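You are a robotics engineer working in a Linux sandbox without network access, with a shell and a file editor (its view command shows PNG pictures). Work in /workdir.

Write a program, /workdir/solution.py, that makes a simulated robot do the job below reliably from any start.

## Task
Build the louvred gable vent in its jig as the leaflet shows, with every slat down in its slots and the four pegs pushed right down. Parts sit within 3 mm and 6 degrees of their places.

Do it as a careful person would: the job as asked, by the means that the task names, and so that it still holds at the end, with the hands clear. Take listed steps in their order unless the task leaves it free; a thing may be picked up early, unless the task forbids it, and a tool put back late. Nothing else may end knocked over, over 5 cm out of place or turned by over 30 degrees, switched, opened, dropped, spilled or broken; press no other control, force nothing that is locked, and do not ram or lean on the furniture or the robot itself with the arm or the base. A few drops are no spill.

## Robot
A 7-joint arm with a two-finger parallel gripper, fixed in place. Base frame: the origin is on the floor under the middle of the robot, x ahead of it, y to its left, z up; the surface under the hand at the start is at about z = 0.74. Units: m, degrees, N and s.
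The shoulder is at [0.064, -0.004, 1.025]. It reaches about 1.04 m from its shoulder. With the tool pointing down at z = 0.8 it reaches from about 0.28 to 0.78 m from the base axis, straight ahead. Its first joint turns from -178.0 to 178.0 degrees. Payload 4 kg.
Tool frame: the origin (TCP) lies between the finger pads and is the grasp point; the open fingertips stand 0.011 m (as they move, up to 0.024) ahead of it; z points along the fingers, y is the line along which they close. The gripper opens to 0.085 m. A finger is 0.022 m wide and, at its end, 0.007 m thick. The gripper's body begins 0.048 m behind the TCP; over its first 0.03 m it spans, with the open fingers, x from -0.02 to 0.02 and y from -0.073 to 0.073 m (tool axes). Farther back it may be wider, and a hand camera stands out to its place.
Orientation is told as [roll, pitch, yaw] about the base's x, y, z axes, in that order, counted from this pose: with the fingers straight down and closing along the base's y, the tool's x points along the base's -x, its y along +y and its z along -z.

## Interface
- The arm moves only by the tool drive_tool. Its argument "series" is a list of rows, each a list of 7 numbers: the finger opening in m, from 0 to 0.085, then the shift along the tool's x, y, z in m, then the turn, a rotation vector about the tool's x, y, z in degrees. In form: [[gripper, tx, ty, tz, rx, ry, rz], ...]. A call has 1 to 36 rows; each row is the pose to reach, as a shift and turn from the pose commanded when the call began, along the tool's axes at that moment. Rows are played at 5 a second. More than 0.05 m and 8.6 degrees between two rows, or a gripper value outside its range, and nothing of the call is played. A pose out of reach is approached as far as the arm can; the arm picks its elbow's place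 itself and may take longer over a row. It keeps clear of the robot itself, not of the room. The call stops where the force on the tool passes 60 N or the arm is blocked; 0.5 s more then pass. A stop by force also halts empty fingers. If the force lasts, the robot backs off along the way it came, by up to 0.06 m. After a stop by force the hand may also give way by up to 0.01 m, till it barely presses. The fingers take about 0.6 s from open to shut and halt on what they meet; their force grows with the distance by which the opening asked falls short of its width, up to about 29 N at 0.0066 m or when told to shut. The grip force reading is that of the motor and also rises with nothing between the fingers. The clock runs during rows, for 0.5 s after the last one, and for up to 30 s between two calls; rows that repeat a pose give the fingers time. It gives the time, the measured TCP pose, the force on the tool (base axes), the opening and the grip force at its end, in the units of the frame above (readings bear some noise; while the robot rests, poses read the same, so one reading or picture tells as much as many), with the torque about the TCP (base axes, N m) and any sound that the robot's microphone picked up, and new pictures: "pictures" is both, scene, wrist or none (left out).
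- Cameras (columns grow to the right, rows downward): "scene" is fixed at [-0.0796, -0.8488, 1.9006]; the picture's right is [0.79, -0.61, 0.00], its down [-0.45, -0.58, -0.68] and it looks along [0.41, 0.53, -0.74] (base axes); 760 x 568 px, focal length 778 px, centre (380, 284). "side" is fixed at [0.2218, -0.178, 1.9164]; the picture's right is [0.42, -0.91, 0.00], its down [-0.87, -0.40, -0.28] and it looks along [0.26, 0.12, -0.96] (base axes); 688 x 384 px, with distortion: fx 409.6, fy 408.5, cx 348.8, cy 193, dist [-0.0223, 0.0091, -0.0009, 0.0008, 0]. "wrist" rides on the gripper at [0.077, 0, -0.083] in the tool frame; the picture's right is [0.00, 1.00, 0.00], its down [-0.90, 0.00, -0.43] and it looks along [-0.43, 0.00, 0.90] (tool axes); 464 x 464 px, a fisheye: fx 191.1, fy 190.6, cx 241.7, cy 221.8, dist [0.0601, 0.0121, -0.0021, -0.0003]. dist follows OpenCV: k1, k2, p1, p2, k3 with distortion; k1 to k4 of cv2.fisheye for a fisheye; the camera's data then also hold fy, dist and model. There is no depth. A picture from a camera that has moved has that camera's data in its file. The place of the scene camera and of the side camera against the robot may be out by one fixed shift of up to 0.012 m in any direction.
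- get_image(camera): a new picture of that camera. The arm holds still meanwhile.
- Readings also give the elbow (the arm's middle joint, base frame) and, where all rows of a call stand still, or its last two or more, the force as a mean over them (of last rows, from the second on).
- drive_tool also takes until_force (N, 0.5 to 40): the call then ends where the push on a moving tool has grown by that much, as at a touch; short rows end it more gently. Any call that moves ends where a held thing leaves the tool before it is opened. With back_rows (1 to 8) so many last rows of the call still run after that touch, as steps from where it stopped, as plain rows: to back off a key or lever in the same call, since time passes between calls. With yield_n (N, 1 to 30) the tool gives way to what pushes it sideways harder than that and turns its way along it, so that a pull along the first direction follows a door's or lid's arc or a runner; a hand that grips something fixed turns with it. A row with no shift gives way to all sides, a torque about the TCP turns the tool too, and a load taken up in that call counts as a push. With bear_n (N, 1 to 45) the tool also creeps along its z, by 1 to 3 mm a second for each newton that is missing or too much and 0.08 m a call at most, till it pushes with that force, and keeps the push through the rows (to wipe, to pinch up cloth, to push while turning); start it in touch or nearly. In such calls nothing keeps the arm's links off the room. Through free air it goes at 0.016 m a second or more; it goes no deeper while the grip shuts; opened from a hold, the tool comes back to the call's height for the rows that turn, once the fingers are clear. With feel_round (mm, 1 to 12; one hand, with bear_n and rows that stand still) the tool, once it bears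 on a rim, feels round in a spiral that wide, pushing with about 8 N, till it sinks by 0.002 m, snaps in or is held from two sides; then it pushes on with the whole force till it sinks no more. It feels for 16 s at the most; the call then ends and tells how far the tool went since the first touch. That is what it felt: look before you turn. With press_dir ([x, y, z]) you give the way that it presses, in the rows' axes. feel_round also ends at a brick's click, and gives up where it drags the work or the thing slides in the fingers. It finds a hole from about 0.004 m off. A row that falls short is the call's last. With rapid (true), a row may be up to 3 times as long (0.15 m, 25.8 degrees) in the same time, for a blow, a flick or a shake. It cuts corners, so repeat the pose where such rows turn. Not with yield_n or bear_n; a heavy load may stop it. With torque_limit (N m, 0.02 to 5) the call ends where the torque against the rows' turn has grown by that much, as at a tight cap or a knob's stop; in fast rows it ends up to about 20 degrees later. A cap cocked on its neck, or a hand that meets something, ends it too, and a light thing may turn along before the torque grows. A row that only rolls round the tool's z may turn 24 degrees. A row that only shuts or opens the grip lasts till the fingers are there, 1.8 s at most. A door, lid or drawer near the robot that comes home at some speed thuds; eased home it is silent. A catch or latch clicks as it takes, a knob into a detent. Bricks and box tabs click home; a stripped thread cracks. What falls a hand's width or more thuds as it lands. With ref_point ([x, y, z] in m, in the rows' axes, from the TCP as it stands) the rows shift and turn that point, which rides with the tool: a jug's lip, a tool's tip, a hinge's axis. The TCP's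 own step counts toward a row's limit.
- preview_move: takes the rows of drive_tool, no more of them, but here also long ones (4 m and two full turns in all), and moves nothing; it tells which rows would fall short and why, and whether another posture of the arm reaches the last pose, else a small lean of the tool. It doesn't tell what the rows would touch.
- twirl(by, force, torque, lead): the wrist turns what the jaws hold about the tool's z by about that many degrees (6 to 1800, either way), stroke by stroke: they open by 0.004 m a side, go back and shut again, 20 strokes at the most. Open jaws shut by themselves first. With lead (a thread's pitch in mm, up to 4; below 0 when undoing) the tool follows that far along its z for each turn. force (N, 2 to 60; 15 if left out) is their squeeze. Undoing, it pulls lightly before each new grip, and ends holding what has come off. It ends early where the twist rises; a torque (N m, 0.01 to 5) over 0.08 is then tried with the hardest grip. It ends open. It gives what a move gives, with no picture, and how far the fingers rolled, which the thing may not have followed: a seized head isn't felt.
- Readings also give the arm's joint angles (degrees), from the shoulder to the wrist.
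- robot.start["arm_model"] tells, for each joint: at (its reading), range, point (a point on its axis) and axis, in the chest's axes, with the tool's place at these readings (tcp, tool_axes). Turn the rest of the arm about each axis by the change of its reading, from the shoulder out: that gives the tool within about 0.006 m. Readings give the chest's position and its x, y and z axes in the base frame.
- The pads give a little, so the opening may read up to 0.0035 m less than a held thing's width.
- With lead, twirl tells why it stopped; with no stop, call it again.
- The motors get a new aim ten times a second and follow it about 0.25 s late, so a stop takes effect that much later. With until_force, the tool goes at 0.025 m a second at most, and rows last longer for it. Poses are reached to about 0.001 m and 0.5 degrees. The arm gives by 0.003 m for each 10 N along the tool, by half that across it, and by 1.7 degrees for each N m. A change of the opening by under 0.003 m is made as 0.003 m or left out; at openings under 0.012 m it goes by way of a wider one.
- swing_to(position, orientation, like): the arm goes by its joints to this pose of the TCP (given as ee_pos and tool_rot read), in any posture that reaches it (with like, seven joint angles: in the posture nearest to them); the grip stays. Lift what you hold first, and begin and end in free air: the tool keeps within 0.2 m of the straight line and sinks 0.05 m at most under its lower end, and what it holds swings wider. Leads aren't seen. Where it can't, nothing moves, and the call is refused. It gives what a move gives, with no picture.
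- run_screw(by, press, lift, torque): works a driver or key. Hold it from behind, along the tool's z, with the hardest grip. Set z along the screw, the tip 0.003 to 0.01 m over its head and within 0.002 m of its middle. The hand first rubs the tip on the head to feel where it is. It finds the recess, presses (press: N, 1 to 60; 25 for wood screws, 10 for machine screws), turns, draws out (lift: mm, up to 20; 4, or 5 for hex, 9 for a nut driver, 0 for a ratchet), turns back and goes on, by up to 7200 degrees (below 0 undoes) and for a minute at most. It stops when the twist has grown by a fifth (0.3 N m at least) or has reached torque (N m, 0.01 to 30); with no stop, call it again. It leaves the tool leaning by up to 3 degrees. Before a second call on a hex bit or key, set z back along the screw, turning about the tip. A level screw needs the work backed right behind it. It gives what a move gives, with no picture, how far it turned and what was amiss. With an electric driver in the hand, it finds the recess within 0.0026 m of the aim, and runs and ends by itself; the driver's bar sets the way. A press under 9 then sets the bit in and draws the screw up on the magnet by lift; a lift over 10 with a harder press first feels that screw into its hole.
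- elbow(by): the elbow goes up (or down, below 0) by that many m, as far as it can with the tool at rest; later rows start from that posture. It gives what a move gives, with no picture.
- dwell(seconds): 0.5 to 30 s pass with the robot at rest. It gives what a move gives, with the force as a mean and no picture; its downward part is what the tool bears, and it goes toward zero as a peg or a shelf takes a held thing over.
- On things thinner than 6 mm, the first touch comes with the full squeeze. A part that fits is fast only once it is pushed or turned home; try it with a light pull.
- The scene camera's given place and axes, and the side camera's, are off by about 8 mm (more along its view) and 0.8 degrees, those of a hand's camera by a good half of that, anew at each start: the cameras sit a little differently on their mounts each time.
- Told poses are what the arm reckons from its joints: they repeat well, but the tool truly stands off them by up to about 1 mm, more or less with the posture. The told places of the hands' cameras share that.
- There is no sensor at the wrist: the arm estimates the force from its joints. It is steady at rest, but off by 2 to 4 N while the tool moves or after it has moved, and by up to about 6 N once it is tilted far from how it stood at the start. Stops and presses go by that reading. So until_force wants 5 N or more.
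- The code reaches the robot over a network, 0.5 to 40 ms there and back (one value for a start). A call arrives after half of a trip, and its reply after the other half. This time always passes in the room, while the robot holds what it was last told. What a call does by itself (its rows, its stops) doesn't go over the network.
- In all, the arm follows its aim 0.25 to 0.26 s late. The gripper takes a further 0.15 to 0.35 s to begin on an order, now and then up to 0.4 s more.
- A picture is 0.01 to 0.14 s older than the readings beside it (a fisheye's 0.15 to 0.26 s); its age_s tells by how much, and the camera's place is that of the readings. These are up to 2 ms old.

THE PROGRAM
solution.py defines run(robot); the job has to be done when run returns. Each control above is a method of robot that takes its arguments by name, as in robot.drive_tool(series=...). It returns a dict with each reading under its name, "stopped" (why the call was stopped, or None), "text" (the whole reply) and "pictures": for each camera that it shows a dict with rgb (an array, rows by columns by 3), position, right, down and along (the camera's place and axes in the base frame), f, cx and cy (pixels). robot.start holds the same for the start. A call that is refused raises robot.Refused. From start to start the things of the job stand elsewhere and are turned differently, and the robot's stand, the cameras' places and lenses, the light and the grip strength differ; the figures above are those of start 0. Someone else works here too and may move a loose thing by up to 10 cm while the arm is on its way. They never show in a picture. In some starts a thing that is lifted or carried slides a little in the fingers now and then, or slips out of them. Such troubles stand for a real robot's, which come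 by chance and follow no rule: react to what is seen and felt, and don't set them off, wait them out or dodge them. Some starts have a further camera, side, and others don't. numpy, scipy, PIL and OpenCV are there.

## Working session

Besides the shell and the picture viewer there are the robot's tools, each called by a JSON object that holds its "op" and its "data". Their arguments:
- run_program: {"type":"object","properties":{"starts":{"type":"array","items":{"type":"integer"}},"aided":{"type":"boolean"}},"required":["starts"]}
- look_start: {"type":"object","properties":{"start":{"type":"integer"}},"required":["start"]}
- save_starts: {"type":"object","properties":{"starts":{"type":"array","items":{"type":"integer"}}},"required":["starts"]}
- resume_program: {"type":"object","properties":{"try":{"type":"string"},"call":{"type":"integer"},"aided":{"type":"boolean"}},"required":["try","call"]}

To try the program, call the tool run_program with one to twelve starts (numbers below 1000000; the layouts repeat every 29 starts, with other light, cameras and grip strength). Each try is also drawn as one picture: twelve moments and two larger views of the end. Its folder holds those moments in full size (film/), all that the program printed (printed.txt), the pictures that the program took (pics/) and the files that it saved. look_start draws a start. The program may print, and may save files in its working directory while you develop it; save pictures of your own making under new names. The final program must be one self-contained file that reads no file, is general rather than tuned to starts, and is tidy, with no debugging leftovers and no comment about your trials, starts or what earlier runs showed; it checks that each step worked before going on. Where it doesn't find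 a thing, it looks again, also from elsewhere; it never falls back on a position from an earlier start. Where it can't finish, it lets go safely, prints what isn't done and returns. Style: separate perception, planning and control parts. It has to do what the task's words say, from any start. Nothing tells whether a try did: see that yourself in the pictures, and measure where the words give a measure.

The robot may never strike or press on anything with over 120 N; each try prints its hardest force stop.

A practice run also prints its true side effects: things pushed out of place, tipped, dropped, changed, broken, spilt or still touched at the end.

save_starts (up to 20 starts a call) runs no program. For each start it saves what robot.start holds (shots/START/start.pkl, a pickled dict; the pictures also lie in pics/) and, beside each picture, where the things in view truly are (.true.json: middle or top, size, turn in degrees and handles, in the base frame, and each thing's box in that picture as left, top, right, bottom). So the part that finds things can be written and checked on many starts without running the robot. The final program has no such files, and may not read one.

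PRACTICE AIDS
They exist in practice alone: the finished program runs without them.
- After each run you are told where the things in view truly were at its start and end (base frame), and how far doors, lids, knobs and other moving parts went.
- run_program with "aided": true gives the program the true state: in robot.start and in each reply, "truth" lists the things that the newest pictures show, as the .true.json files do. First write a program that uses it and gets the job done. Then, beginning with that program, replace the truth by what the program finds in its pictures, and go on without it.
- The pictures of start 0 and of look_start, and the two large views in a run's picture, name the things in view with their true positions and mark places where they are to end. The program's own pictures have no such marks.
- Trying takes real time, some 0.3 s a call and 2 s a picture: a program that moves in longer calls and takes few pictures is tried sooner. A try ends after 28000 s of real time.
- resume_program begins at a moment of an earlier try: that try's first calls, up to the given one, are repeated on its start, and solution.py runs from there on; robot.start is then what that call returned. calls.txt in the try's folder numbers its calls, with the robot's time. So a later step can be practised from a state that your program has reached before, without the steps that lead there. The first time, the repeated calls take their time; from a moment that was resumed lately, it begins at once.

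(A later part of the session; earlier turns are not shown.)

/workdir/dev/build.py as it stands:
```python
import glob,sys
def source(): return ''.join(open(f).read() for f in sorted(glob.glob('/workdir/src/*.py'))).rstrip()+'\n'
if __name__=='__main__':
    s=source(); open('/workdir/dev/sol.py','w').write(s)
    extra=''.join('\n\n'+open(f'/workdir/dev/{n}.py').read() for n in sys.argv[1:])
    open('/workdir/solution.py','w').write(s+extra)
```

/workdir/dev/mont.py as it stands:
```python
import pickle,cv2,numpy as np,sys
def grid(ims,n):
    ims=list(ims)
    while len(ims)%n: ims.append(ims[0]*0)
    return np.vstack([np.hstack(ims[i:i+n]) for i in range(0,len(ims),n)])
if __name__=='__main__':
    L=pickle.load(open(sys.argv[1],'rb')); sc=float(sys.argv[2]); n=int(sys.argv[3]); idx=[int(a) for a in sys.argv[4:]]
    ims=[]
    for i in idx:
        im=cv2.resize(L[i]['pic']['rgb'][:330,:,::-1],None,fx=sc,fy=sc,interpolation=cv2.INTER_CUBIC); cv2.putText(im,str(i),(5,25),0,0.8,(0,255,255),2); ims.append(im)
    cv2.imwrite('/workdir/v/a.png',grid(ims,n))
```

View /workdir/runs/032_start913942/film.png

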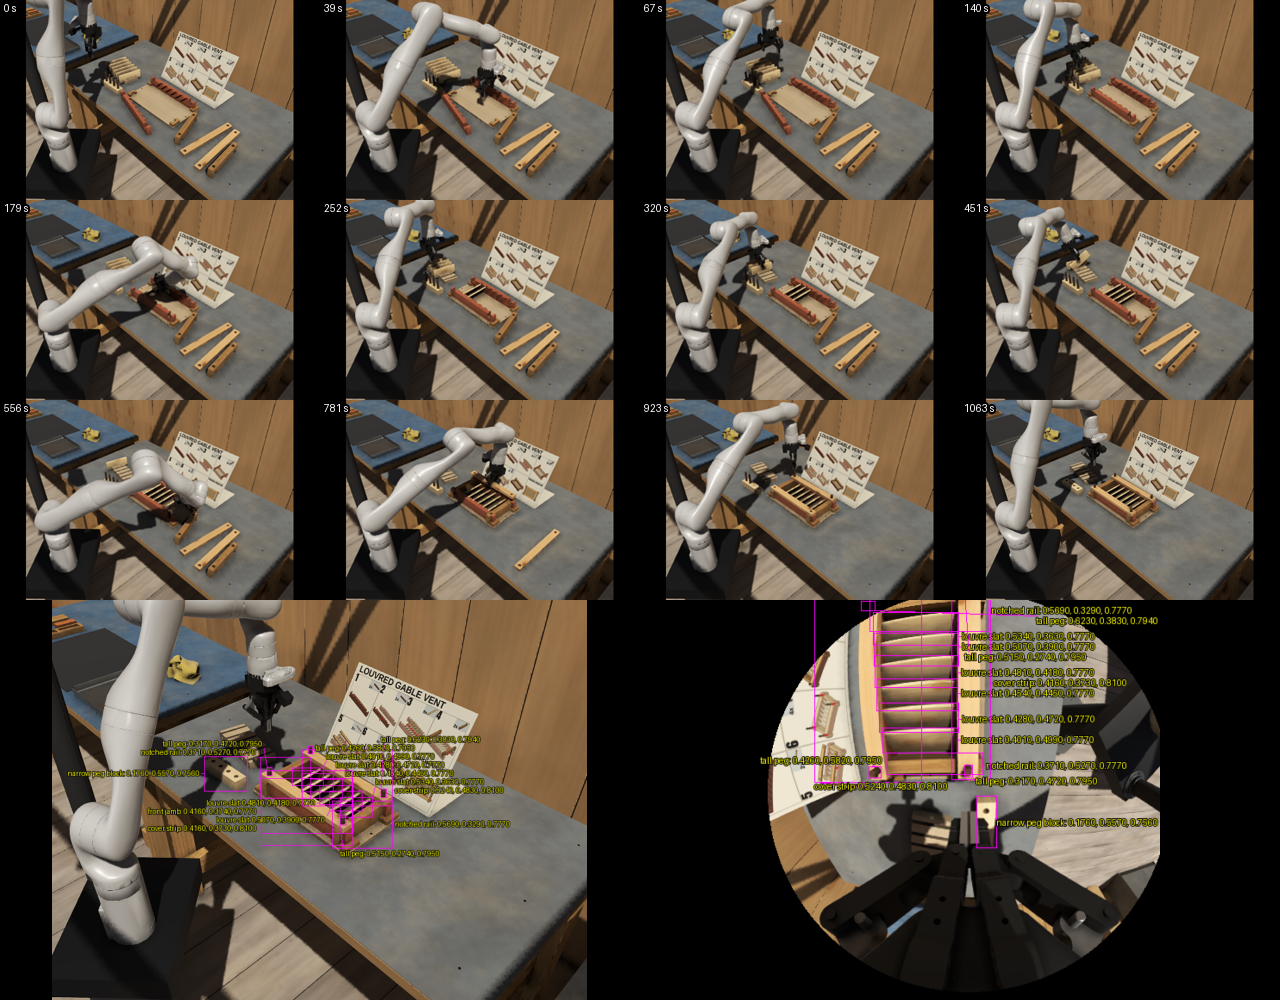

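```bash
cd /workdir; cat src/50_job.py
```

```text
class Scout:
    """Takes the hand over the table, and keeps the bench up to date from what its camera sees."""

    # Places of the camera in the jig's frame: (x, y, z, bearing) for the jig, (x, y) for the kit.
    JIG_SPOTS = ((0.1, -0.03, 0.27, 0), (0, -0.06, 0.3, 90), (-0.1, -0.03, 0.27, 180),
                 (-0.13, 0, 0.21, 165), (0, 0.03, 0.21, 90), (0.13, 0, 0.21, 15))
    KIT_SPOTS = (((0.3, -0.1), (0.55, -0.05), (0.33, 0.08), (0, -0.2), (-0.3, -0.12), (-0.3, 0.08), (-0.5, 0.03)),
                 ((-0.5, -0.15), (-0.4, 0), (-0.15, -0.2), (0.15, -0.2), (0.42, 0), (0.5, -0.2), (0.55, 0.1)))

    def __init__(self, arm, bench):
        self.arm, self.bench = arm, bench
        self.fresh = []     # bodies that the last look around has borne out

    def travel(self, goal, load=None):
        arm = self.arm
        poses = route(arm.kinematics, arm.aim, goal, arm.opening, load, self.bench.bodies())
        if poses is None:
            raise Trouble("there is no free way for the arm")
        if not arm.follow(poses):
            raise Trouble("the arm was stopped on its way")

    def view_from(self, position, bearing=None):
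        """A list with the view from about a position, or else from higher up; empty if the arm can't get there."""
        for rise in 0, 0.1, 0.2:
            pose = plan_view(self.arm.kinematics, np.add(position, rise * Z), bearing)
            if pose is not None and clearance(hand_at(pose, WIDE), self.bench.bodies()) >= 0.02:
                with contextlib.suppress(Trouble):
                    self.travel(pose)
                    self.arm.set_grip(WIDE)
                    return [self.arm.look()]
        return []

    def survey_jig(self):
        """Looks round the arm till it finds the jig; gives the views taken."""
        arm, views = self.arm, []
        axis = arm.kinematics.shoulder * [1, 1, 0]
        for azimuth in (25, -25, 75, -75, 125, -125, -50, 0, 50):
            position = axis + apply(turn(azimuth * Z), (0.56, 0, TABLE_Z + 0.43))
            if not views:
                arm.swing(viewpoint(position, azimuth))
            views += self.view_from(position)
            arm.eye.balance(views)
            frame = find_jig(views[-2:], axis + apply(turn(azimuth * Z), 0.3 * X), 0.75) if len(views) > 1 else None
            if frame is not None:
                close = [view for *spot, bearing in self.JIG_SPOTS
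                         for view in self.view_from(apply(frame, spot), heading(frame[:3, 0]) + bearing)]
                if self.bench.find_jig(views, close, frame, arm.eye):
                    return views + close
        raise Trouble("the jig is not to be seen")

    def survey_kit(self, views):
        """Looks all over the table for what is missing."""
        jig = self.bench.jig
        for spots, needed in zip(self.KIT_SPOTS, (0.45, 0.38)):
            views = views + [view for spot in spots for view in self.view_from(apply(jig.pose, (*spot, 0.3)))]
            self.bench.search(views, jig.centre, 0.8, needed)
            if not self.bench.missing:
                break

    def look_around(self, doubted):
        """Checks a doubted body and the things about it, and looks for any that have gone."""
        middle, before = doubted.centre, self.bench.bodies()
        views = [view for x, y in ((0.08, 0), (0, 0.08), (-0.08, 0), (0, -0.08))
                 for view in self.view_from((middle[0] + x, middle[1] + y, TABLE_Z + 0.24))]
        if views:
            self.bench.review(views, doubted)
            self.bench.search(views, middle, 0.35, 0.55)
        if self.bench.missing:
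            self.survey_kit(views)
        self.fresh = self.bench.near(doubted) + [body for body in self.bench.loose if body not in before]

    def confirm(self, views, body):
        axis = body.axis
        if not self.bench.confirm(views, body) and body not in self.fresh:
            raise Trouble("it is not where it was")
        if body.axis @ axis < 0:
            raise Reversed("it lies the other way round")

    def inspect(self, part, bearing=None):
        """Makes sure from above that a low part, or its holder, still is in its place; gives the views."""
        if part.highest > TABLE_Z + 0.14:
            return []
        views = self.view_from((*part.centre[:2], part.highest + 0.17), bearing)
        self.confirm(views, part.holder or part)
        return views


class Builder:
    """Surveys the table, then takes the parts one by one and seats them."""

    def __init__(self, robot):
        self.arm, self.bench = Arm(robot), Bench()
        self.scout, self.kinematics = Scout(self.arm, self.bench), self.arm.kinematics
        self.held = self.origin = self.grasp = None     # the part in the hand, as it lay, and how it is held
        self.goal = None                                # the told tool pose at which it would be in its seat
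        self.sag = 0.0                                  # how much lower than thought it may hang, unseen
        self.doubt = None                               # a body that may have moved, with others near it
        self.step = "finding the kit"

    def build(self):
        self.scout.survey_kit(self.scout.survey_jig())
        for seat in seats(self.bench):
            self.step = seat.label
            self.install(seat)

    def install(self, seat):
        """Brings a part into a seat, by as many moves as that takes; after a trouble it takes stock."""
        self.scout.fresh = []
        for _ in range(12):
            try:
                self.take_stock()
                if self.work_towards(seat):
                    return
                reason = "no part can be brought there"
            except Trouble as trouble:
                reason = str(trouble)
                print(f"Trouble with {seat.label}: {reason}.")
                if isinstance(trouble, Reversed):
                    self.doubt = None
        raise Trouble(reason)

    def work_towards(self, seat):
        """Makes the best move towards filling a seat; tells whether it is filled."""
        plan = next(filter(None, plans_for(self.kinematics, self.bench, seat)), None)
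        if plan is None:
            self.doubt = (self.bench.parts(seat.shape) + [self.bench.jig])[0]
        elif isinstance(plan, Push):
            self.push(*plan)
        elif plan.seat is not seat:
            self.take(plan.part, plan.grasp, seat)
            self.park(plan.seat, plan.grasp.seated)
        else:
            self.take(plan.part, plan.grasp, seat)
            self.put(seat, plan.grasp.seated, plan.grasp.short)
            self.check(seat)
            return True
        return False

    def take_stock(self):
        """Empties the hand, and finds out where things are after a trouble."""
        if self.held and self.arm.holding:
            self.park(Parking(self.origin))
            self.doubt = self.origin
        if self.held:
            self.held, self.doubt = None, Body(self.held.shape, self.arm.pose @ self.held.pose)
            self.bench.stray(self.origin, self.doubt.pose, False)
        if self.doubt is not None:
            self.scout.look_around(self.doubt)
            self.doubt = None

    def push(self, part, way, opening, start, dragging):
        """Shifts a part a way along the table, with the fingertips behind it or pressed on it."""
        arm, planned = self.arm, part.centre.copy()
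        self.doubt = part
        self.scout.inspect(part)
        start = shift(*(part.centre - planned)[:2]) @ start
        arm.set_grip(opening)
        self.scout.travel(raised(start, 0.05))
        if dragging:
            arm.follow([raised(start, -0.008)], step=0.004, until_force=5, touching=True)
            start = raised(arm.pose, -0.003)
            arm.follow([start, start, shift(*way) @ start], step=0.005, until_force=25, touching=True)
            part.pose = shift(*(arm.pose - start)[:2, 3]) @ part.pose
        elif arm.follow([start], step=0.005, until_force=8):
            arm.follow([shift(*way) @ start], step=0.005, until_force=15)
            gone = max(distance_between(arm.pose, start) - PUSH_GAP, 0)
            part.pose = shift(*gone * unit(way)) @ part.pose
            arm.follow([shift(*-PUSH_GAP * unit(way)) @ arm.aim], step=0.005)
        arm.follow([raised(arm.aim, 0.04)], step=0.01)

    def take(self, part, grasp, seat):
        """Takes a part and lifts it off."""
        arm, bench, hold = self.arm, self.bench, grasp.hold
        self.doubt = part
        views = self.scout.inspect(part, heading((part.pose @ grasp.taken @ hold.pose)[:3, 0]))
        part.tried.append(part.pose @ grasp.taken @ hold.pose)
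        arm.set_grip(grasp.opening)
        self.scout.travel(hold.clear_of(part.pose @ grasp.taken))
        self.scout.confirm(views + [arm.look()], part)
        above, goal = hold.clear_of(part.pose @ grasp.taken), part.pose @ grasp.taken @ hold.pose
        arm.follow([blend(above, goal, 0.2), goal], step=0.005, until_force=8)
        if distance_between(arm.pose, goal) < 0.003:
            arm.set_grip(0.0)
        if not -0.004 < arm.opening - hold.width < 0.002:
            arm.set_grip(grasp.opening)
            arm.follow([above], step=0.01)
            raise Trouble("the fingers missed it")
        view = arm.look()
        bench.pick(part)
        part.pose = part.pose @ grasp.taken
        self.held = in_hand(view, part, hold.pose, bench.bodies())
        self.origin, self.grasp, self.sag, self.doubt = part, grasp, 0.0, None
        arm.holding = arm.opening
        lift = (seat.travel + 0.01) * seat.up if distance_between(part.pose, seat.pose) < 0.03 else 0.03 * Z
        if not arm.follow([shift(*lift) @ arm.aim], step=0.01, until_force=20):
            raise Trouble("it is stuck")

    def aim(self, seat, spin):
        """Looks at the held part and its seat, and works out afresh the goal of the tool."""
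        view = self.arm.look()
        if self.held.shape not in SMALL:
            locate_held(view, self.held, self.bench.bodies())
            if self.grasp.hold.bite(self.held) < 0.005 and not isinstance(seat, Parking):
                raise Trouble("it has slid too far in the fingers")
        self.bench.sight(view, self.held, PINCHED)
        self.goal = seat.pose @ spin @ inverse(self.held.pose) @ inverse(view.slack)

    def put(self, seat, spin, short):
        """Puts the held part in a seat, lets go, and draws the hand off."""
        arm = self.arm
        self.goal = seat.pose @ spin @ inverse(self.held.pose)
        load = Body(self.held.shape, shift(*-self.sag * unit(self.grasp.hold.out)) @ self.held.pose)
        self.scout.travel(seat.backed_out(self.goal, seat.travel + 0.025 + self.sag), load)
        self.aim(seat, spin)
        if not self.insert(seat, spin, short):
            self.sag = 0.025 * (seat.shape is SLAT)
            arm.follow([seat.backed_out(self.goal, seat.travel + 0.025 + self.sag)], step=0.01)
            raise Trouble("it doesn't go in")
        arm.set_grip(self.grasp.hold.width + RELEASE)
        self.held = None
        arm.follow([arm.aim @ shift(*self.grasp.hold.out)], step=0.01)

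    def park(self, parking, spin=UPRIGHT):
        self.put(parking, spin, 0.0)
        self.bench.stray(parking.body, parking.pose, True)

    def insert(self, seat, spin, short):
        """Works the held part into a seat, in a few attempts; tells whether it may be let go."""
        small = seat.shape in SMALL
        for attempt in range(4):
            reach = 0.0012 + 0.0006 * attempt * small
            self.arm.follow([seat.backed_out(self.goal, seat.travel + (0.016 if small else 0.008))], step=0.01)
            self.aim(seat, spin)
            try:
                if not self.enter(seat, spin, reach):
                    continue
                if seat.shape is SLAT:      # one that stops well short hangs by one end, swivelled in the fingers
                    return self.sink(seat, short) < max(short + 0.004, SLIDE)
                if self.lower(seat, short, reach):
                    return True
            except Slipped:     # it may have dropped into its seat; the check will tell
                return True
        return False

    def height(self, seat, points=((0, 0, 0),)):
        """How far short of the goal the tool is, or the highest of some points that ride with it."""
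        return float(np.max((apply(self.arm.pose, points) - apply(self.goal, points)) @ seat.up))

    def work_in(self, seat, start, reach):
        """Shakes the held part a little way in from a height; tells whether it went."""
        self.arm.play(wiggle(seat, self.goal, start, start - 0.004, reach), touching=True)
        return self.height(seat) < start - 0.0015

    def enter(self, seat, spin, reach):
        """Works the held part past the lips of its seat; tells whether both its ends got past."""
        for lip in seat.lips:
            free = self.arm.follow([seat.backed_out(self.goal, lip - 0.001)], step=0.003, until_force=8, touching=True)
            if not self.work_in(seat, (lip if free else self.height(seat)) - 0.001, reach):
                return False
            if seat.shape not in SMALL:     # an end that catches only swivels it in the fingers, unfelt
                self.aim(seat, spin)
                if self.height(seat, apply(self.held.pose, seat.shape.corners)) > lip - 0.0005:
                    return False
        return True

    def sink(self, seat, short):
        """Moves the held part in till it stops, or is short by some way; tells how far short it is."""
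        self.arm.follow([seat.backed_out(self.goal, short or -0.012)], step=0.0025, until_force=10, touching=True)
        return self.height(seat)

    def lower(self, seat, short, reach):
        """Sinks the held part, shaking it wherever it sticks; tells whether it may be let go."""
        for _ in range(3):
            height = self.sink(seat, short)
            if height < max(short + 0.002, min(seat.secure, SLIDE)) or not self.work_in(seat, height - 0.001, reach):
                break
        return self.height(seat) < seat.secure

    def press(self, seat):
        """Pushes a part home with the shut fingertips; tells how far it then stands out."""
        arm = self.arm
        top = plan_press(self.kinematics, seat, self.bench.bodies(), arm.aim)
        if top is None:
            raise Trouble("it can't be pushed home")
        arm.set_grip(0.0)
        self.scout.travel(seat.backed_out(top, seat.secure + 0.005))
        for force in (22 if seat.shape is PEG else 10, 35):
            arm.follow([seat.backed_out(top, -0.015)], step=0.002, until_force=force, touching=True)
            height = float((arm.pose - top)[:3, 3] @ seat.up)
            arm.follow([seat.backed_out(top, max(height, 0) + 0.02)], step=0.01)
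            if height < 0.002:
                break
        return height

    def check(self, seat):
        """Makes sure that the part just put in is home: by touch if it is small, else by sight."""
        part = Body(seat.shape, seat.pose, LEANING)
        if seat.shape in SMALL:
            part.pose = seat.backed_out(seat.pose, self.press(seat))
            there = (part.pose - seat.pose)[:3, 3] @ seat.up > -0.004
        else:
            there = self.bench.sight(self.arm.look(), part, RELEASED) > 0.6
        if there and distance_between(part.pose, seat.pose) < 0.0025 and angle_between(part.pose, seat.pose) < 1.5:
            self.bench.seated.append(Body(seat.shape, seat.pose))
            return
        self.doubt = part
        self.bench.stray(part, part.pose, there)
        raise Trouble("it doesn't sit in its place")

    def stand_clear(self):
        """Puts back whatever is in the hand, and lifts the hand off the work."""
        arm = self.arm
        with contextlib.suppress(Trouble):
            if arm.holding:
                self.park(Parking(self.origin))
        with contextlib.suppress(Trouble):
            if arm.holding:
                arm.follow([raised(arm.aim, TABLE_Z - arm.aim[2, 3])], step=0.005, until_force=8, touching=True)
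                arm.set_grip(self.grasp.hold.width + RELEASE)
        arm.follow([raised(arm.aim, 0.1)])


def run(robot):
    builder = Builder(robot)
    try:
        builder.build()
    except (Trouble, robot.Refused) as trouble:
        print(f"Not done: {builder.step} and all steps after it, because {trouble}.")
    builder.stand_clear()
```

```bash
cd /workdir; sed -n 120,250p runs/032_start913942/calls.txt | cut -c1-150
```

```text
120 303.9 s drive_tool
121 310.0 s drive_tool
122 311.9 s drive_tool
123 312.7 s drive_tool
124 314.6 s drive_tool
125 316.3 s drive_tool
126 317.1 s drive_tool
127 319.7 s drive_tool
128 321.4 s drive_tool
129 322.1 s drive_tool
130 323.9 s drive_tool
131 330.8 s drive_tool
132 331.6 s drive_tool
133 332.4 s drive_tool
134 333.2 s drive_tool
135 335.1 s drive_tool
136 342.4 s drive_tool
137 348.1 s drive_tool
138 349.6 s drive_tool
139 351.2 s drive_tool
140 352.7 s drive_tool
141 354.7 s drive_tool
142 361.1 s drive_tool
143 362.3 s drive_tool
144 368.9 s drive_tool
145 370.7 s drive_tool
146 371.4 s drive_tool
147 373.6 s drive_tool
148 374.9 s drive_tool
149 375.6 s drive_tool
150 378.2 s drive_tool
151 379.9 s drive_tool
152 380.7 s drive_tool
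153 382.4 s drive_tool
154 390.2 s drive_tool
155 390.9 s drive_tool
156 391.8 s drive_tool
157 392.6 s drive_tool
158 394.5 s drive_tool
159 401.8 s drive_tool
160 403.0 s drive_tool
161 403.7 s drive_tool
162 405.6 s drive_tool
163 412.9 s drive_tool
164 417.4 s drive_tool
165 419.9 s drive_tool
166 427.5 s drive_tool
167 428.3 s drive_tool
168 429.7 s drive_tool
169 430.4 s drive_tool
170 432.1 s drive_tool
171 439.5 s drive_tool
172 440.2 s drive_tool
173 440.9 s drive_tool
174 442.6 s drive_tool
175 450.0 s drive_tool
176 450.8 s drive_tool
177 451.5 s drive_tool
178 453.4 s drive_tool
179 460.7 s drive_tool
180 461.7 s drive_tool
181 462.4 s drive_tool
182 464.3 s drive_tool
183 471.7 s drive_tool
184 473.4 s drive_tool
185 474.9 s drive_tool
186 475.6 s drive_tool
187 477.1 s drive_tool
188 477.8 s drive_tool
189 479.9 s drive_tool
190 487.2 s drive_tool
191 488.2 s drive_tool
192 488.9 s drive_tool
193 490.9 s drive_tool
194 498.3 s drive_tool
195 499.4 s drive_tool
196 500.2 s drive_tool
197 502.0 s drive_tool
198 509.3 s drive_tool
199 512.2 s drive_tool
200 513.8 s drive_tool
201 515.3 s drive_tool
202 518.2 s drive_tool
203 520.0 s drive_tool
204 520.7 s drive_tool
205 522.6 s drive_tool
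206 523.3 s drive_tool
207 525.4 s drive_tool
208 526.1 s drive_tool
209 528.1 s drive_tool
210 528.8 s drive_tool
211 532.0 s drive_tool
212 532.8 s drive_tool
213 534.8 s drive_tool
214 536.1 s drive_tool
215 536.8 s drive_tool
216 539.6 s drive_tool
217 541.4 s drive_tool
218 542.1 s drive_tool
219 543.9 s drive_tool
220 551.6 s drive_tool
221 552.4 s drive_tool
222 553.2 s drive_tool
223 554.0 s drive_tool
224 555.9 s drive_tool
225 563.2 s drive_tool
226 569.3 s drive_tool
227 571.1 s drive_tool
228 572.8 s drive_tool
229 574.3 s drive_tool
230 577.2 s drive_tool
231 583.8 s drive_tool
232 585.0 s drive_tool
233 593.2 s drive_tool
234 595.7 s drive_tool
235 596.4 s drive_tool
236 598.2 s drive_tool
237 600.0 s drive_tool
238 600.7 s drive_tool
239 603.3 s drive_tool
240 604.8 s drive_tool
241 605.5 s drive_tool
242 607.5 s drive_tool
243 615.4 s drive_tool
244 616.5 s drive_tool
245 617.2 s drive_tool
246 618.1 s drive_tool
247 618.9 s drive_tool
248 620.7 s drive_tool
249 628.1 s drive_tool
250 634.3 s drive_tool
```

```bash
cd /workdir/dev; cat sheet.py; ls ../runs/032_start913942/pics | head -8; python3 sheet.py 032_start913942 345 545
```

```text
import sys,glob,cv2,numpy as np,os
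from mont import grid
run,t0,t1=sys.argv[1],float(sys.argv[2]),float(sys.argv[3]); sc=float(sys.argv[4]) if len(sys.argv)>4 else 0.5
T={int(l.split()[0]):float(l.split()[1]) for l in open(f'/workdir/runs/{run}/calls.txt')}
fs=sorted(glob.glob(f'/workdir/runs/{run}/pics/*_wrist.png')); ims=[]
for f in fs:
    k=int(os.path.basename(f).split('_')[0]); t=T.get(k,T.get(k-1,0))
    if t0<=t<=t1:
        im=cv2.resize(cv2.imread(f)[:330],None,fx=sc,fy=sc,interpolation=cv2.INTER_AREA); cv2.putText(im,f'{k} {t:.0f}s',(2,12),0,0.4,(0,255,255),1); ims.append(im)
print(len(fs),len(ims),fs[-1]); cv2.imwrite('/workdir/v/a.png',grid(ims,int(1860/(464*sc))))
000_scene.json
000_scene.png
000_side.json
000_side.png
000_wrist.json
000_wrist.png
004_wrist.json
004_wrist.png
120 17 /workdir/runs/032_start913942/pics/479_wrist.png
```

```bash
cd /workdir/dev; ls ../runs/032_start913942/pics | grep wrist.png | tr '\n' ' ' | sed 's/_wrist.png//g'; python3 sheet.py 032_start913942 380 600 0.7
```

```text
000 004 007 010 012 015 018 020 023 026 028 031 034 036 039 041 044 047 051 055 057 061 066 070 073 077 081 083 098 102 105 109 111 126 129 132 136 138 152 155 159 162 164 178 181 184 188 190 195 202 204 208 213 217 223 225 229 233 242 244 246 249 251 254 257 260 262 276 279 282 286 288 301 305 308 311 313 316 319 324 327 330 333 336 338 342 345 349 352 355 358 362 364 368 371 374 377 380 382 386 390 393 396 400 402 416 419 422 425 427 440 443 446 450 453 466 469 472 477 479 120 20 /workdir/runs/032_start913942/pics/479_wrist.png
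```

View /workdir/v/a.png

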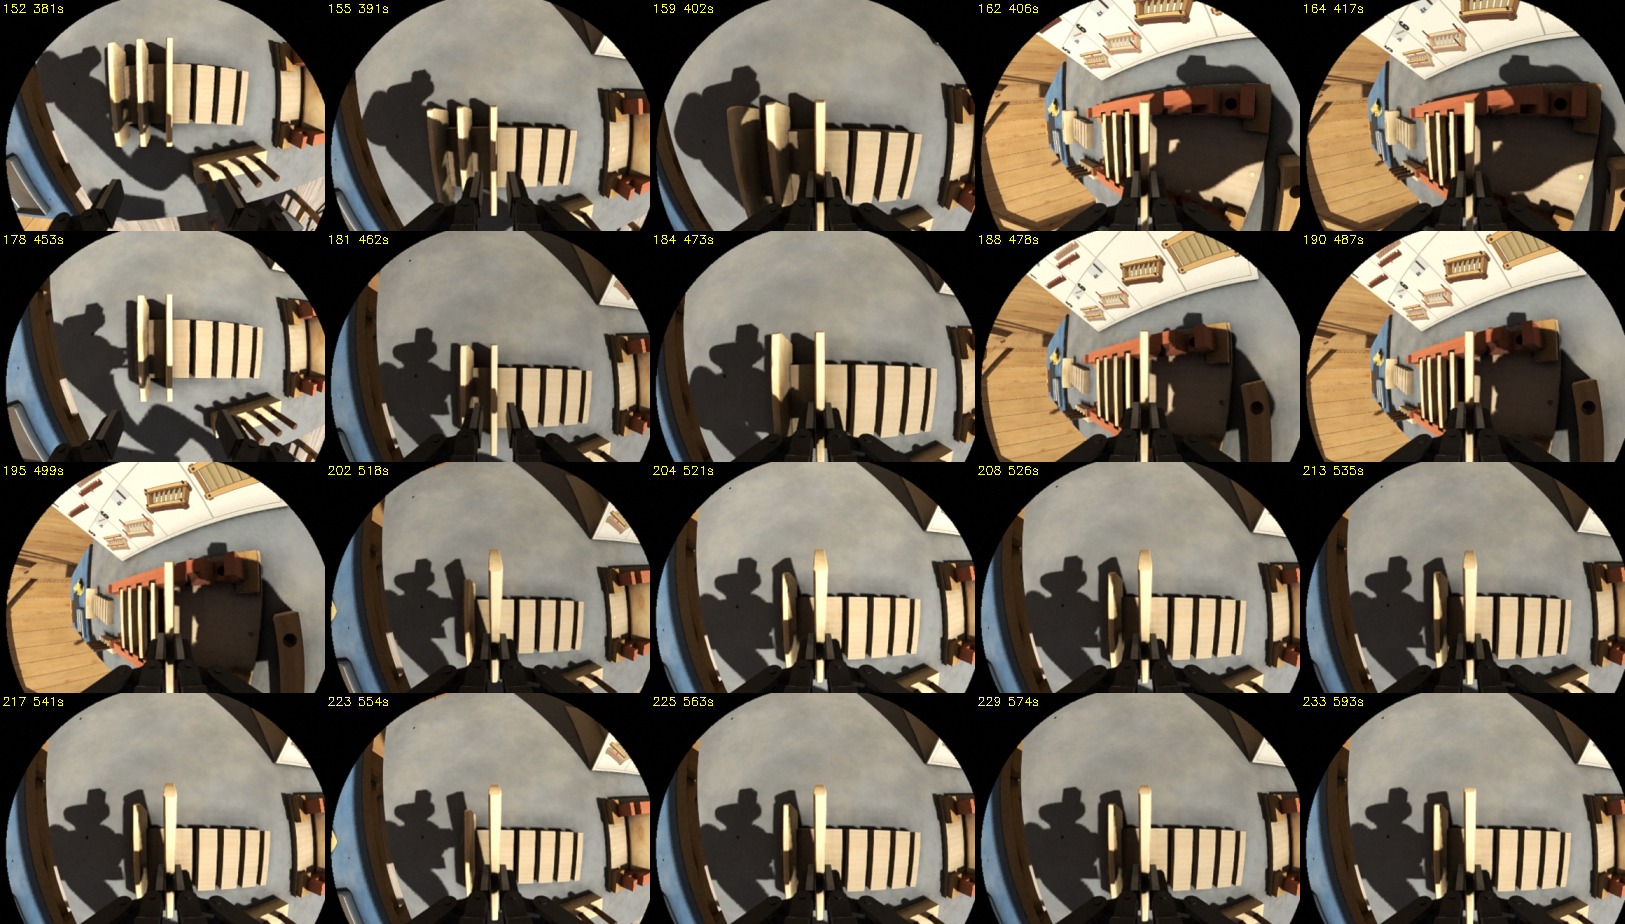

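```bash
cd /workdir/dev; cat x_dev.py 2>/dev/null || cat ../src/x_dev.py; python3 build.py x_dev; grep -n "class Parking" -A32 ../src/*.py | cut -d- -f3- | head -60; grep -n "^def wiggle" -A16 ../src/*.py | cut -d- -f3-;  grep -n "^def seats" -A32 ../src/*.py | cut -d- -f3-
```

```text
import pickle, traceback, time
np.set_printoptions(suppress=True, precision=2, linewidth=200)
_log = open('notes.txt', 'w'); _calls = [0]; _views = []; _last = {}
def pp(T): return f'[{T[0,3]*1000:.1f} {T[1,3]*1000:.1f} {T[2,3]*1000:.1f} h{heading(T[:3,0]):.2f} t{np.degrees(np.arccos(np.clip(T[2,2],-1,1))):.2f}]'
def pv(T): return '[%.1f %.1f %.1f | %.2f %.2f %.2f]' % (*T[:3,3]*1000, *rotation_vector(T))
def note(*a):
    print(f'c{_calls[0]} v{len(_views)-1}', *[('%.3g' % x if isinstance(x, (float, np.floating)) else x) for x in a], file=_log, flush=True)
class Spy:
    def __init__(self, robot): self.robot, self.start, self.Refused, self.f = robot, robot.start, robot.Refused, open('trace.txt', 'w')
    def __getattr__(self, name):
        def call(**k):
            r = getattr(self.robot, name)(**k); _calls[0] += 1
            print(_calls[0], name, {a: (np.round(b[-1], 4).tolist(), len(b)) if a == 'series' else b for a, b in k.items()}, '->', r['text'].replace('\n', '; ')[:900], file=self.f, flush=True)
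            return r
        return call
def wrap(owner, name):
    def deco(f):
        old = globals()[name] if owner is None else getattr(owner, name)
        new = lambda *a, **k: f(old, *a, **k)
        if owner is None: globals()[name] = new
        else: setattr(owner, name, new)
    return deco
_builder = []
@wrap(Arm, 'look')
def _(old, self):
    v = old(self); b = _builder[0]
    rec = dict(pic=self.reading['pictures']['wrist'], opening=self.opening, eye=self.eye.pose, told=self.eye.told, cast=self.eye.cast, call=_calls[0], truth=self.reading.get('truth'),
               bodies=[(x.shape.name, x.pose, x.held) for x in b.bench.bodies() + ([b.held] if b.held else [])])
    pickle.dump(rec, open(f'view{len(_views):03d}.pkl', 'wb')); _views.append(0)
    return v
@wrap(Builder, '__init__')
def _(old, self, robot): old(self, Spy(robot)); _builder.append(self)
@wrap(None, 'edge_support')
def _(old, *a, **k): _last['s'] = old(*a, **k); return _last['s']
@wrap(Trouble, '__init__')
def _(old, self, *a): old(self, *a); note('TROUBLE', *a, '|', _builder[0].arm.reading.get('stopped'))
@wrap(Bench, 'find_jig')
def _(old, self, views, close, frame, eye):
    r = old(self, views, close, frame, eye); note('jig', r, r and pp(self.jig.pose), r and credit(close, [self.jig, self.seated[0]], []), pv(inverse(eye.told) @ eye.pose), eye.told[:3, 3] / MM); return r
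@wrap(Bench, 'confirm')
def _(old, self, views, body):
    p = body.pose; r = old(self, views, body); note('  confirm', body.shape.name, len(views), _last['s'], pv(inverse(p) @ body.pose) if r else 'NO'); return r
@wrap(None, 'find_group')
def _(old, views, group, *a):
    r = old(views, group, *a); note('  find_group', group[0].shape.name, len(group), r[0], r[1] and pp(r[1][0].pose)); return r
@wrap(None, 'find_part')
def _(old, views, part, *a):
    r = old(views, part, *a)
    if part.pose[0, 3]: note('  find_part', part.shape.name, r[0], r[1] and pp(r[1][0].pose), 'last', pp(part.pose))
    return r
@wrap(Builder, 'take')
def _(old, self, part, g, seat):
    note(seat.label, part.shape.name, pp(part.pose), 'cost', g.cost, 'hold', pv(g.hold.pose), g.opening, g.short); old(self, part, g, seat)
    note('  held', self.arm.opening, pv(g.hold.pose @ self.held.pose))
@wrap(Builder, 'push')
def _(old, self, part, w, o, a, d): note('PUSH', 'drag' if d else '', part.shape.name, pp(part.pose), o, pp(a), w / MM); old(self, part, w, o, a, d); note('  pushed', pp(part.pose))
@wrap(Builder, 'park')
def _(old, self, parking, *a): note('PARK', pp(parking.pose), pv(parking.pose)); old(self, parking, *a)
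@wrap(Builder, 'work_towards')
def _(old, self, seat):
    t = time.process_time(); r = old(self, seat)
    if not r: note('  interim move', time.process_time() - t)
    return r
@wrap(Builder, 'aim')
def _(old, self, seat, spin):
    p = self.held.pose; r = old(self, seat, spin); note('  aim', _last['s'], pv(inverse(p) @ self.held.pose), 'bite', self.grasp.hold.bite(self.held) / MM); return r
@wrap(Builder, 'enter')
def _(old, self, seat, spin, *a):
    r = old(self, seat, spin, *a)
    if not r or seat.shape not in SMALL and len(seat.lips): note('  entered' if r else '  CAUGHT', self.height(seat) / MM, self.height(seat, apply(self.held.pose, seat.shape.corners)) / MM, self.arm.reading['force'])
    return r
@wrap(Builder, 'lower')
def _(old, self, seat, *a): r = old(self, seat, *a); note('  down' if r else '  STUCK down', self.height(seat) / MM, self.arm.reading['force']); return r
@wrap(Builder, 'sink')
def _(old, self, seat, *a):
    r = old(self, seat, *a)
    if seat.shape is SLAT: note('  down', r / MM, self.arm.reading['force'])
    return r
@wrap(Builder, 'press')
def _(old, self, *a): r = old(self, *a); note('  pressed', r / MM); return r
@wrap(Bench, 'sight')
def _(old, self, view, part, spread):
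    p = part.pose; r = old(self, view, part, spread)
    if not part.held: note('  seated', r, pv(inverse(p) @ part.pose))
    return r
@wrap(None, 'run')
def _(old, robot):
    try: old(robot)
    except Exception: note(traceback.format_exc()); print(traceback.format_exc().splitlines()[-1])
    import resource; note('end', _builder[0].arm.reading['clock'], time.process_time(), 'MB', resource.getrusage(resource.RUSAGE_SELF).ru_maxrss // 1024)
../src/35_plans.py:21:class Parking(Seat):
    """A seat for a part that is to rest as a body rests, on the table or in its holder."""

    def __init__(self, body):
        lips = [(body.holder.highest - body.lowest) / MM] if body.holder else []
        super().__init__("parking place", body.shape, (), lips)
        self.body = body

    @property
    def pose(self):
        return self.body.pose


def seats(bench):
    """The seats in the leaflet's order; each is worked out once the parts before it are in."""
    jig, back = bench.jig, bench.seated[0]
    yield Seat("front jamb", FRONT_JAMB, [(jig, (x, -JAMB_Y, BOARD + 25)) for x in (-164, 164)], [13.7], 3.5)
    front = bench.seated[-1]
    for number, x in enumerate(SLOT_XS, 1):
        anchors = [(jamb, x * X + 1.5 * SLOT_UP) for jamb in (front, back)]
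        yield Seat(f"slat {number}", SLAT, anchors, [62], 45, jig.pose[:3, :3] @ SLOT_UP)
    for number, x in enumerate((RAIL_X, -RAIL_X), 1):
        yield Seat(f"rail {number}", RAIL, [(jamb, x * X) for jamb in (front, back)], [50, 25], 3.5)
    rails = bench.seated[-1], bench.seated[-2]
    for number, y in enumerate((JAMB_Y, -JAMB_Y), 1):
        yield Seat(f"cover strip {number}", STRIP, [(rail, (y, 0, 32.5)) for rail in rails])
    for number, (strip, x) in enumerate(itertools.product(bench.seated[-2:], (RAIL_X, -RAIL_X)), 1):
        yield Seat(f"peg {number}", PEG, [(strip, (x + step, 0, -15)) for step in (-1, 1)], [60], 45)


# Ways to hold each part: what they cost, the attitudes in which it rests, the best pitch of the tool,
# depths of the fingertips below its top and offsets along it (mm, the best first).
SIDES, OFFSETS = [ON_SIDE, inverse(ON_SIDE)], (0, -20, 20, -40, 40, -70, 70)
../src/35_plans.py:322:def wiggle(seat, goal, start, end, reach):
    """Tool poses that work a part inwards from one depth to another, shaking it to all sides."""
    frame, poses = seat.pose, []
    spin = 0 if seat.shape is PEG else 0.7 * np.degrees(reach / seat.shape.high[0])
    for row, share in enumerate(np.linspace(0, 1, 34)):
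        size = min(1, 3 * share, 8 * (1 - share))
        x, y, angle = size * np.sin(row * np.array([0.55, 0.95, 0.7]))
        offset = frame @ shift(reach * x, reach * y) @ turn(spin * angle * Z) @ inverse(frame)
        poses.append(seat.backed_out(offset @ goal, start + share * (end - start)))
    return poses


../src/35_plans.py:34:def seats(bench):
    """The seats in the leaflet's order; each is worked out once the parts before it are in."""
    jig, back = bench.jig, bench.seated[0]
    yield Seat("front jamb", FRONT_JAMB, [(jig, (x, -JAMB_Y, BOARD + 25)) for x in (-164, 164)], [13.7], 3.5)
    front = bench.seated[-1]
    for number, x in enumerate(SLOT_XS, 1):
        anchors = [(jamb, x * X + 1.5 * SLOT_UP) for jamb in (front, back)]
        yield Seat(f"slat {number}", SLAT, anchors, [62], 45, jig.pose[:3, :3] @ SLOT_UP)
    for number, x in enumerate((RAIL_X, -RAIL_X), 1):
        yield Seat(f"rail {number}", RAIL, [(jamb, x * X) for jamb in (front, back)], [50, 25], 3.5)
    rails = bench.seated[-1], bench.seated[-2]
    for number, y in enumerate((JAMB_Y, -JAMB_Y), 1):
        yield Seat(f"cover strip {number}", STRIP, [(rail, (y, 0, 32.5)) for rail in rails])
    for number, (strip, x) in enumerate(itertools.product(bench.seated[-2:], (RAIL_X, -RAIL_X)), 1):
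        yield Seat(f"peg {number}", PEG, [(strip, (x + step, 0, -15)) for step in (-1, 1)], [60], 45)


# Ways to hold each part: what they cost, the attitudes in which it rests, the best pitch of the tool,
# depths of the fingertips below its top and offsets along it (mm, the best first).
SIDES, OFFSETS = [ON_SIDE, inverse(ON_SIDE)], (0, -20, 20, -40, 40, -70, 70)
GRIPS = {FRONT_JAMB: [(0, [UPRIGHT, ABOUT], 20, (30, 22), OFFSETS),
                      (2, SIDES + [ABOUT @ side for side in SIDES], 35, (20, 14), OFFSETS),
                      (2, HALF_TURNS[2:], 35, (30, 22), OFFSETS)],
         RAIL: [(0, [UPRIGHT], 10, (20, 16, 13), OFFSETS[:5]),
                (2, SIDES, 35, (20, 14), OFFSETS[:5]),
                (2, HALF_TURNS[2:3], 35, (28, 20), OFFSETS[:5])],
         STRIP: [(0, [UPRIGHT], 5, (13.5,), (0, 30, -30, -60, 60)),
                 (2, [ON_SIDE], 35, (24, 16), OFFSETS)],
         SLAT: [(0, [UPRIGHT], 0, (20, 16), OFFSETS[:5]),
                (2, [ON_SIDE], 0, (7,), OFFSETS[:5])],
         PEG: [(0, [UPRIGHT], 0, (17.5,), (0,)),
               (2, [ON_END], 50, (11,), (-25, -15)),
               (4, [ON_END, inverse(ON_END)], 20, (11,), (0, -20, 20))]}
```

{"op": "run_program", "data": {"starts": [913942]}}

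```text
start 913942: the program ran to its end; ended at 895 s after 386 calls; force stops 0; side effects: none; picture: runs/033_start913942/film.png
truly, at the start (base frame, m): front jamb middle [0.328, 0.329, 0.765], turned -61.0 degrees; louvre slat middle [0.17, 0.786, 0.776], turned -56.0 degrees; louvre slat middle [0.19, 0.757, 0.776], turned -56.0 degrees; louvre slat middle [0.21, 0.727, 0.776], turned -56.0 degrees; louvre slat middle [0.231, 0.697, 0.776], turned -56.0 degrees; louvre slat middle [0.251, 0.667, 0.776], turned -56.0 degrees; louvre slat middle [0.271, 0.638, 0.776], turned -56.0 degrees; notched rail middle [0.736, 0.022, 0.765], turned 48.0 degrees; notched rail middle [0.59, 0.213, 0.765], turned -119.0 degrees; cover strip middle [0.687, 0.161, 0.747], turned 37.0 degrees; cover strip middle [0.73, 0.097, 0.747], turned 46.0 degrees; tall peg middle [0.137, 0.595, 0.79], turned -43.0 degrees; tall peg middle [0.163, 0.57, 0.79], turned -43.0 degrees; tall peg middle [0.189, 0.545, 0.79], turned -43.0 degrees; tall peg middle [0.215, 0.521, 0.79], turned -43.0 degrees; narrow peg block middle [0.176, 0.558, 0.756], turned -43.0 degrees
truly, at the end (base frame, m): front jamb middle [0.416, 0.374, 0.777], turned -45.0 degrees; louvre slat middle [0.534, 0.363, 0.777], turned -45.0 degrees; louvre slat middle [0.508, 0.391, 0.777], turned -45.0 degrees; louvre slat middle [0.482, 0.418, 0.777], turned -45.0 degrees; louvre slat middle [0.455, 0.445, 0.777], turned -45.0 degrees; louvre slat middle [0.401, 0.499, 0.777], turned -45.0 degrees; louvre slat middle [0.428, 0.472, 0.777], turned -45.0 degrees; notched rail middle [0.57, 0.329, 0.777], turned 45.0 degrees; notched rail middle [0.372, 0.527, 0.777], turned -135.0 degrees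; cover strip middle [0.526, 0.482, 0.81], turned 135.0 degrees; cover strip middle [0.417, 0.374, 0.81], turned 135.0 degrees; tall peg middle [0.624, 0.384, 0.795], turned -32.0 degrees; tall peg middle [0.426, 0.581, 0.795], turned 0.0 degrees; tall peg middle [0.515, 0.275, 0.795], turned -42.0 degrees; tall peg middle [0.317, 0.473, 0.795], turned -43.0 degrees; narrow peg block middle [0.176, 0.558, 0.756], turned -44.0 degrees
Trouble with cover strip 1: it slipped out of the fingers.
```

```bash
cd /workdir/dev; python3 build.py; md5sum ../solution.py clean_031.py; python3 - <<'E'
import cv2,numpy as np
from mont import grid
ims=[]
for k in (159,164,184,188,190,195,202,208,217,229,233,242):
    im=cv2.imread(f'/workdir/runs/032_start913942/pics/{k:03d}_wrist.png')[100:260,170:310]
    im=cv2.resize(im,None,fx=2.2,fy=2.2,interpolation=cv2.INTER_CUBIC); cv2.putText(im,str(k),(2,14),0,0.5,(0,255,255),1)
    cv2.line(im,(120,97),(135,97),(0,0,255),1)
    ims.append(im)
cv2.imwrite('/workdir/v/b.png',grid(ims,6))
E
```

```text
04a1e8df05b7b0dfeefd6a8f48468665  ../solution.py
04a1e8df05b7b0dfeefd6a8f48468665  clean_031.py
```

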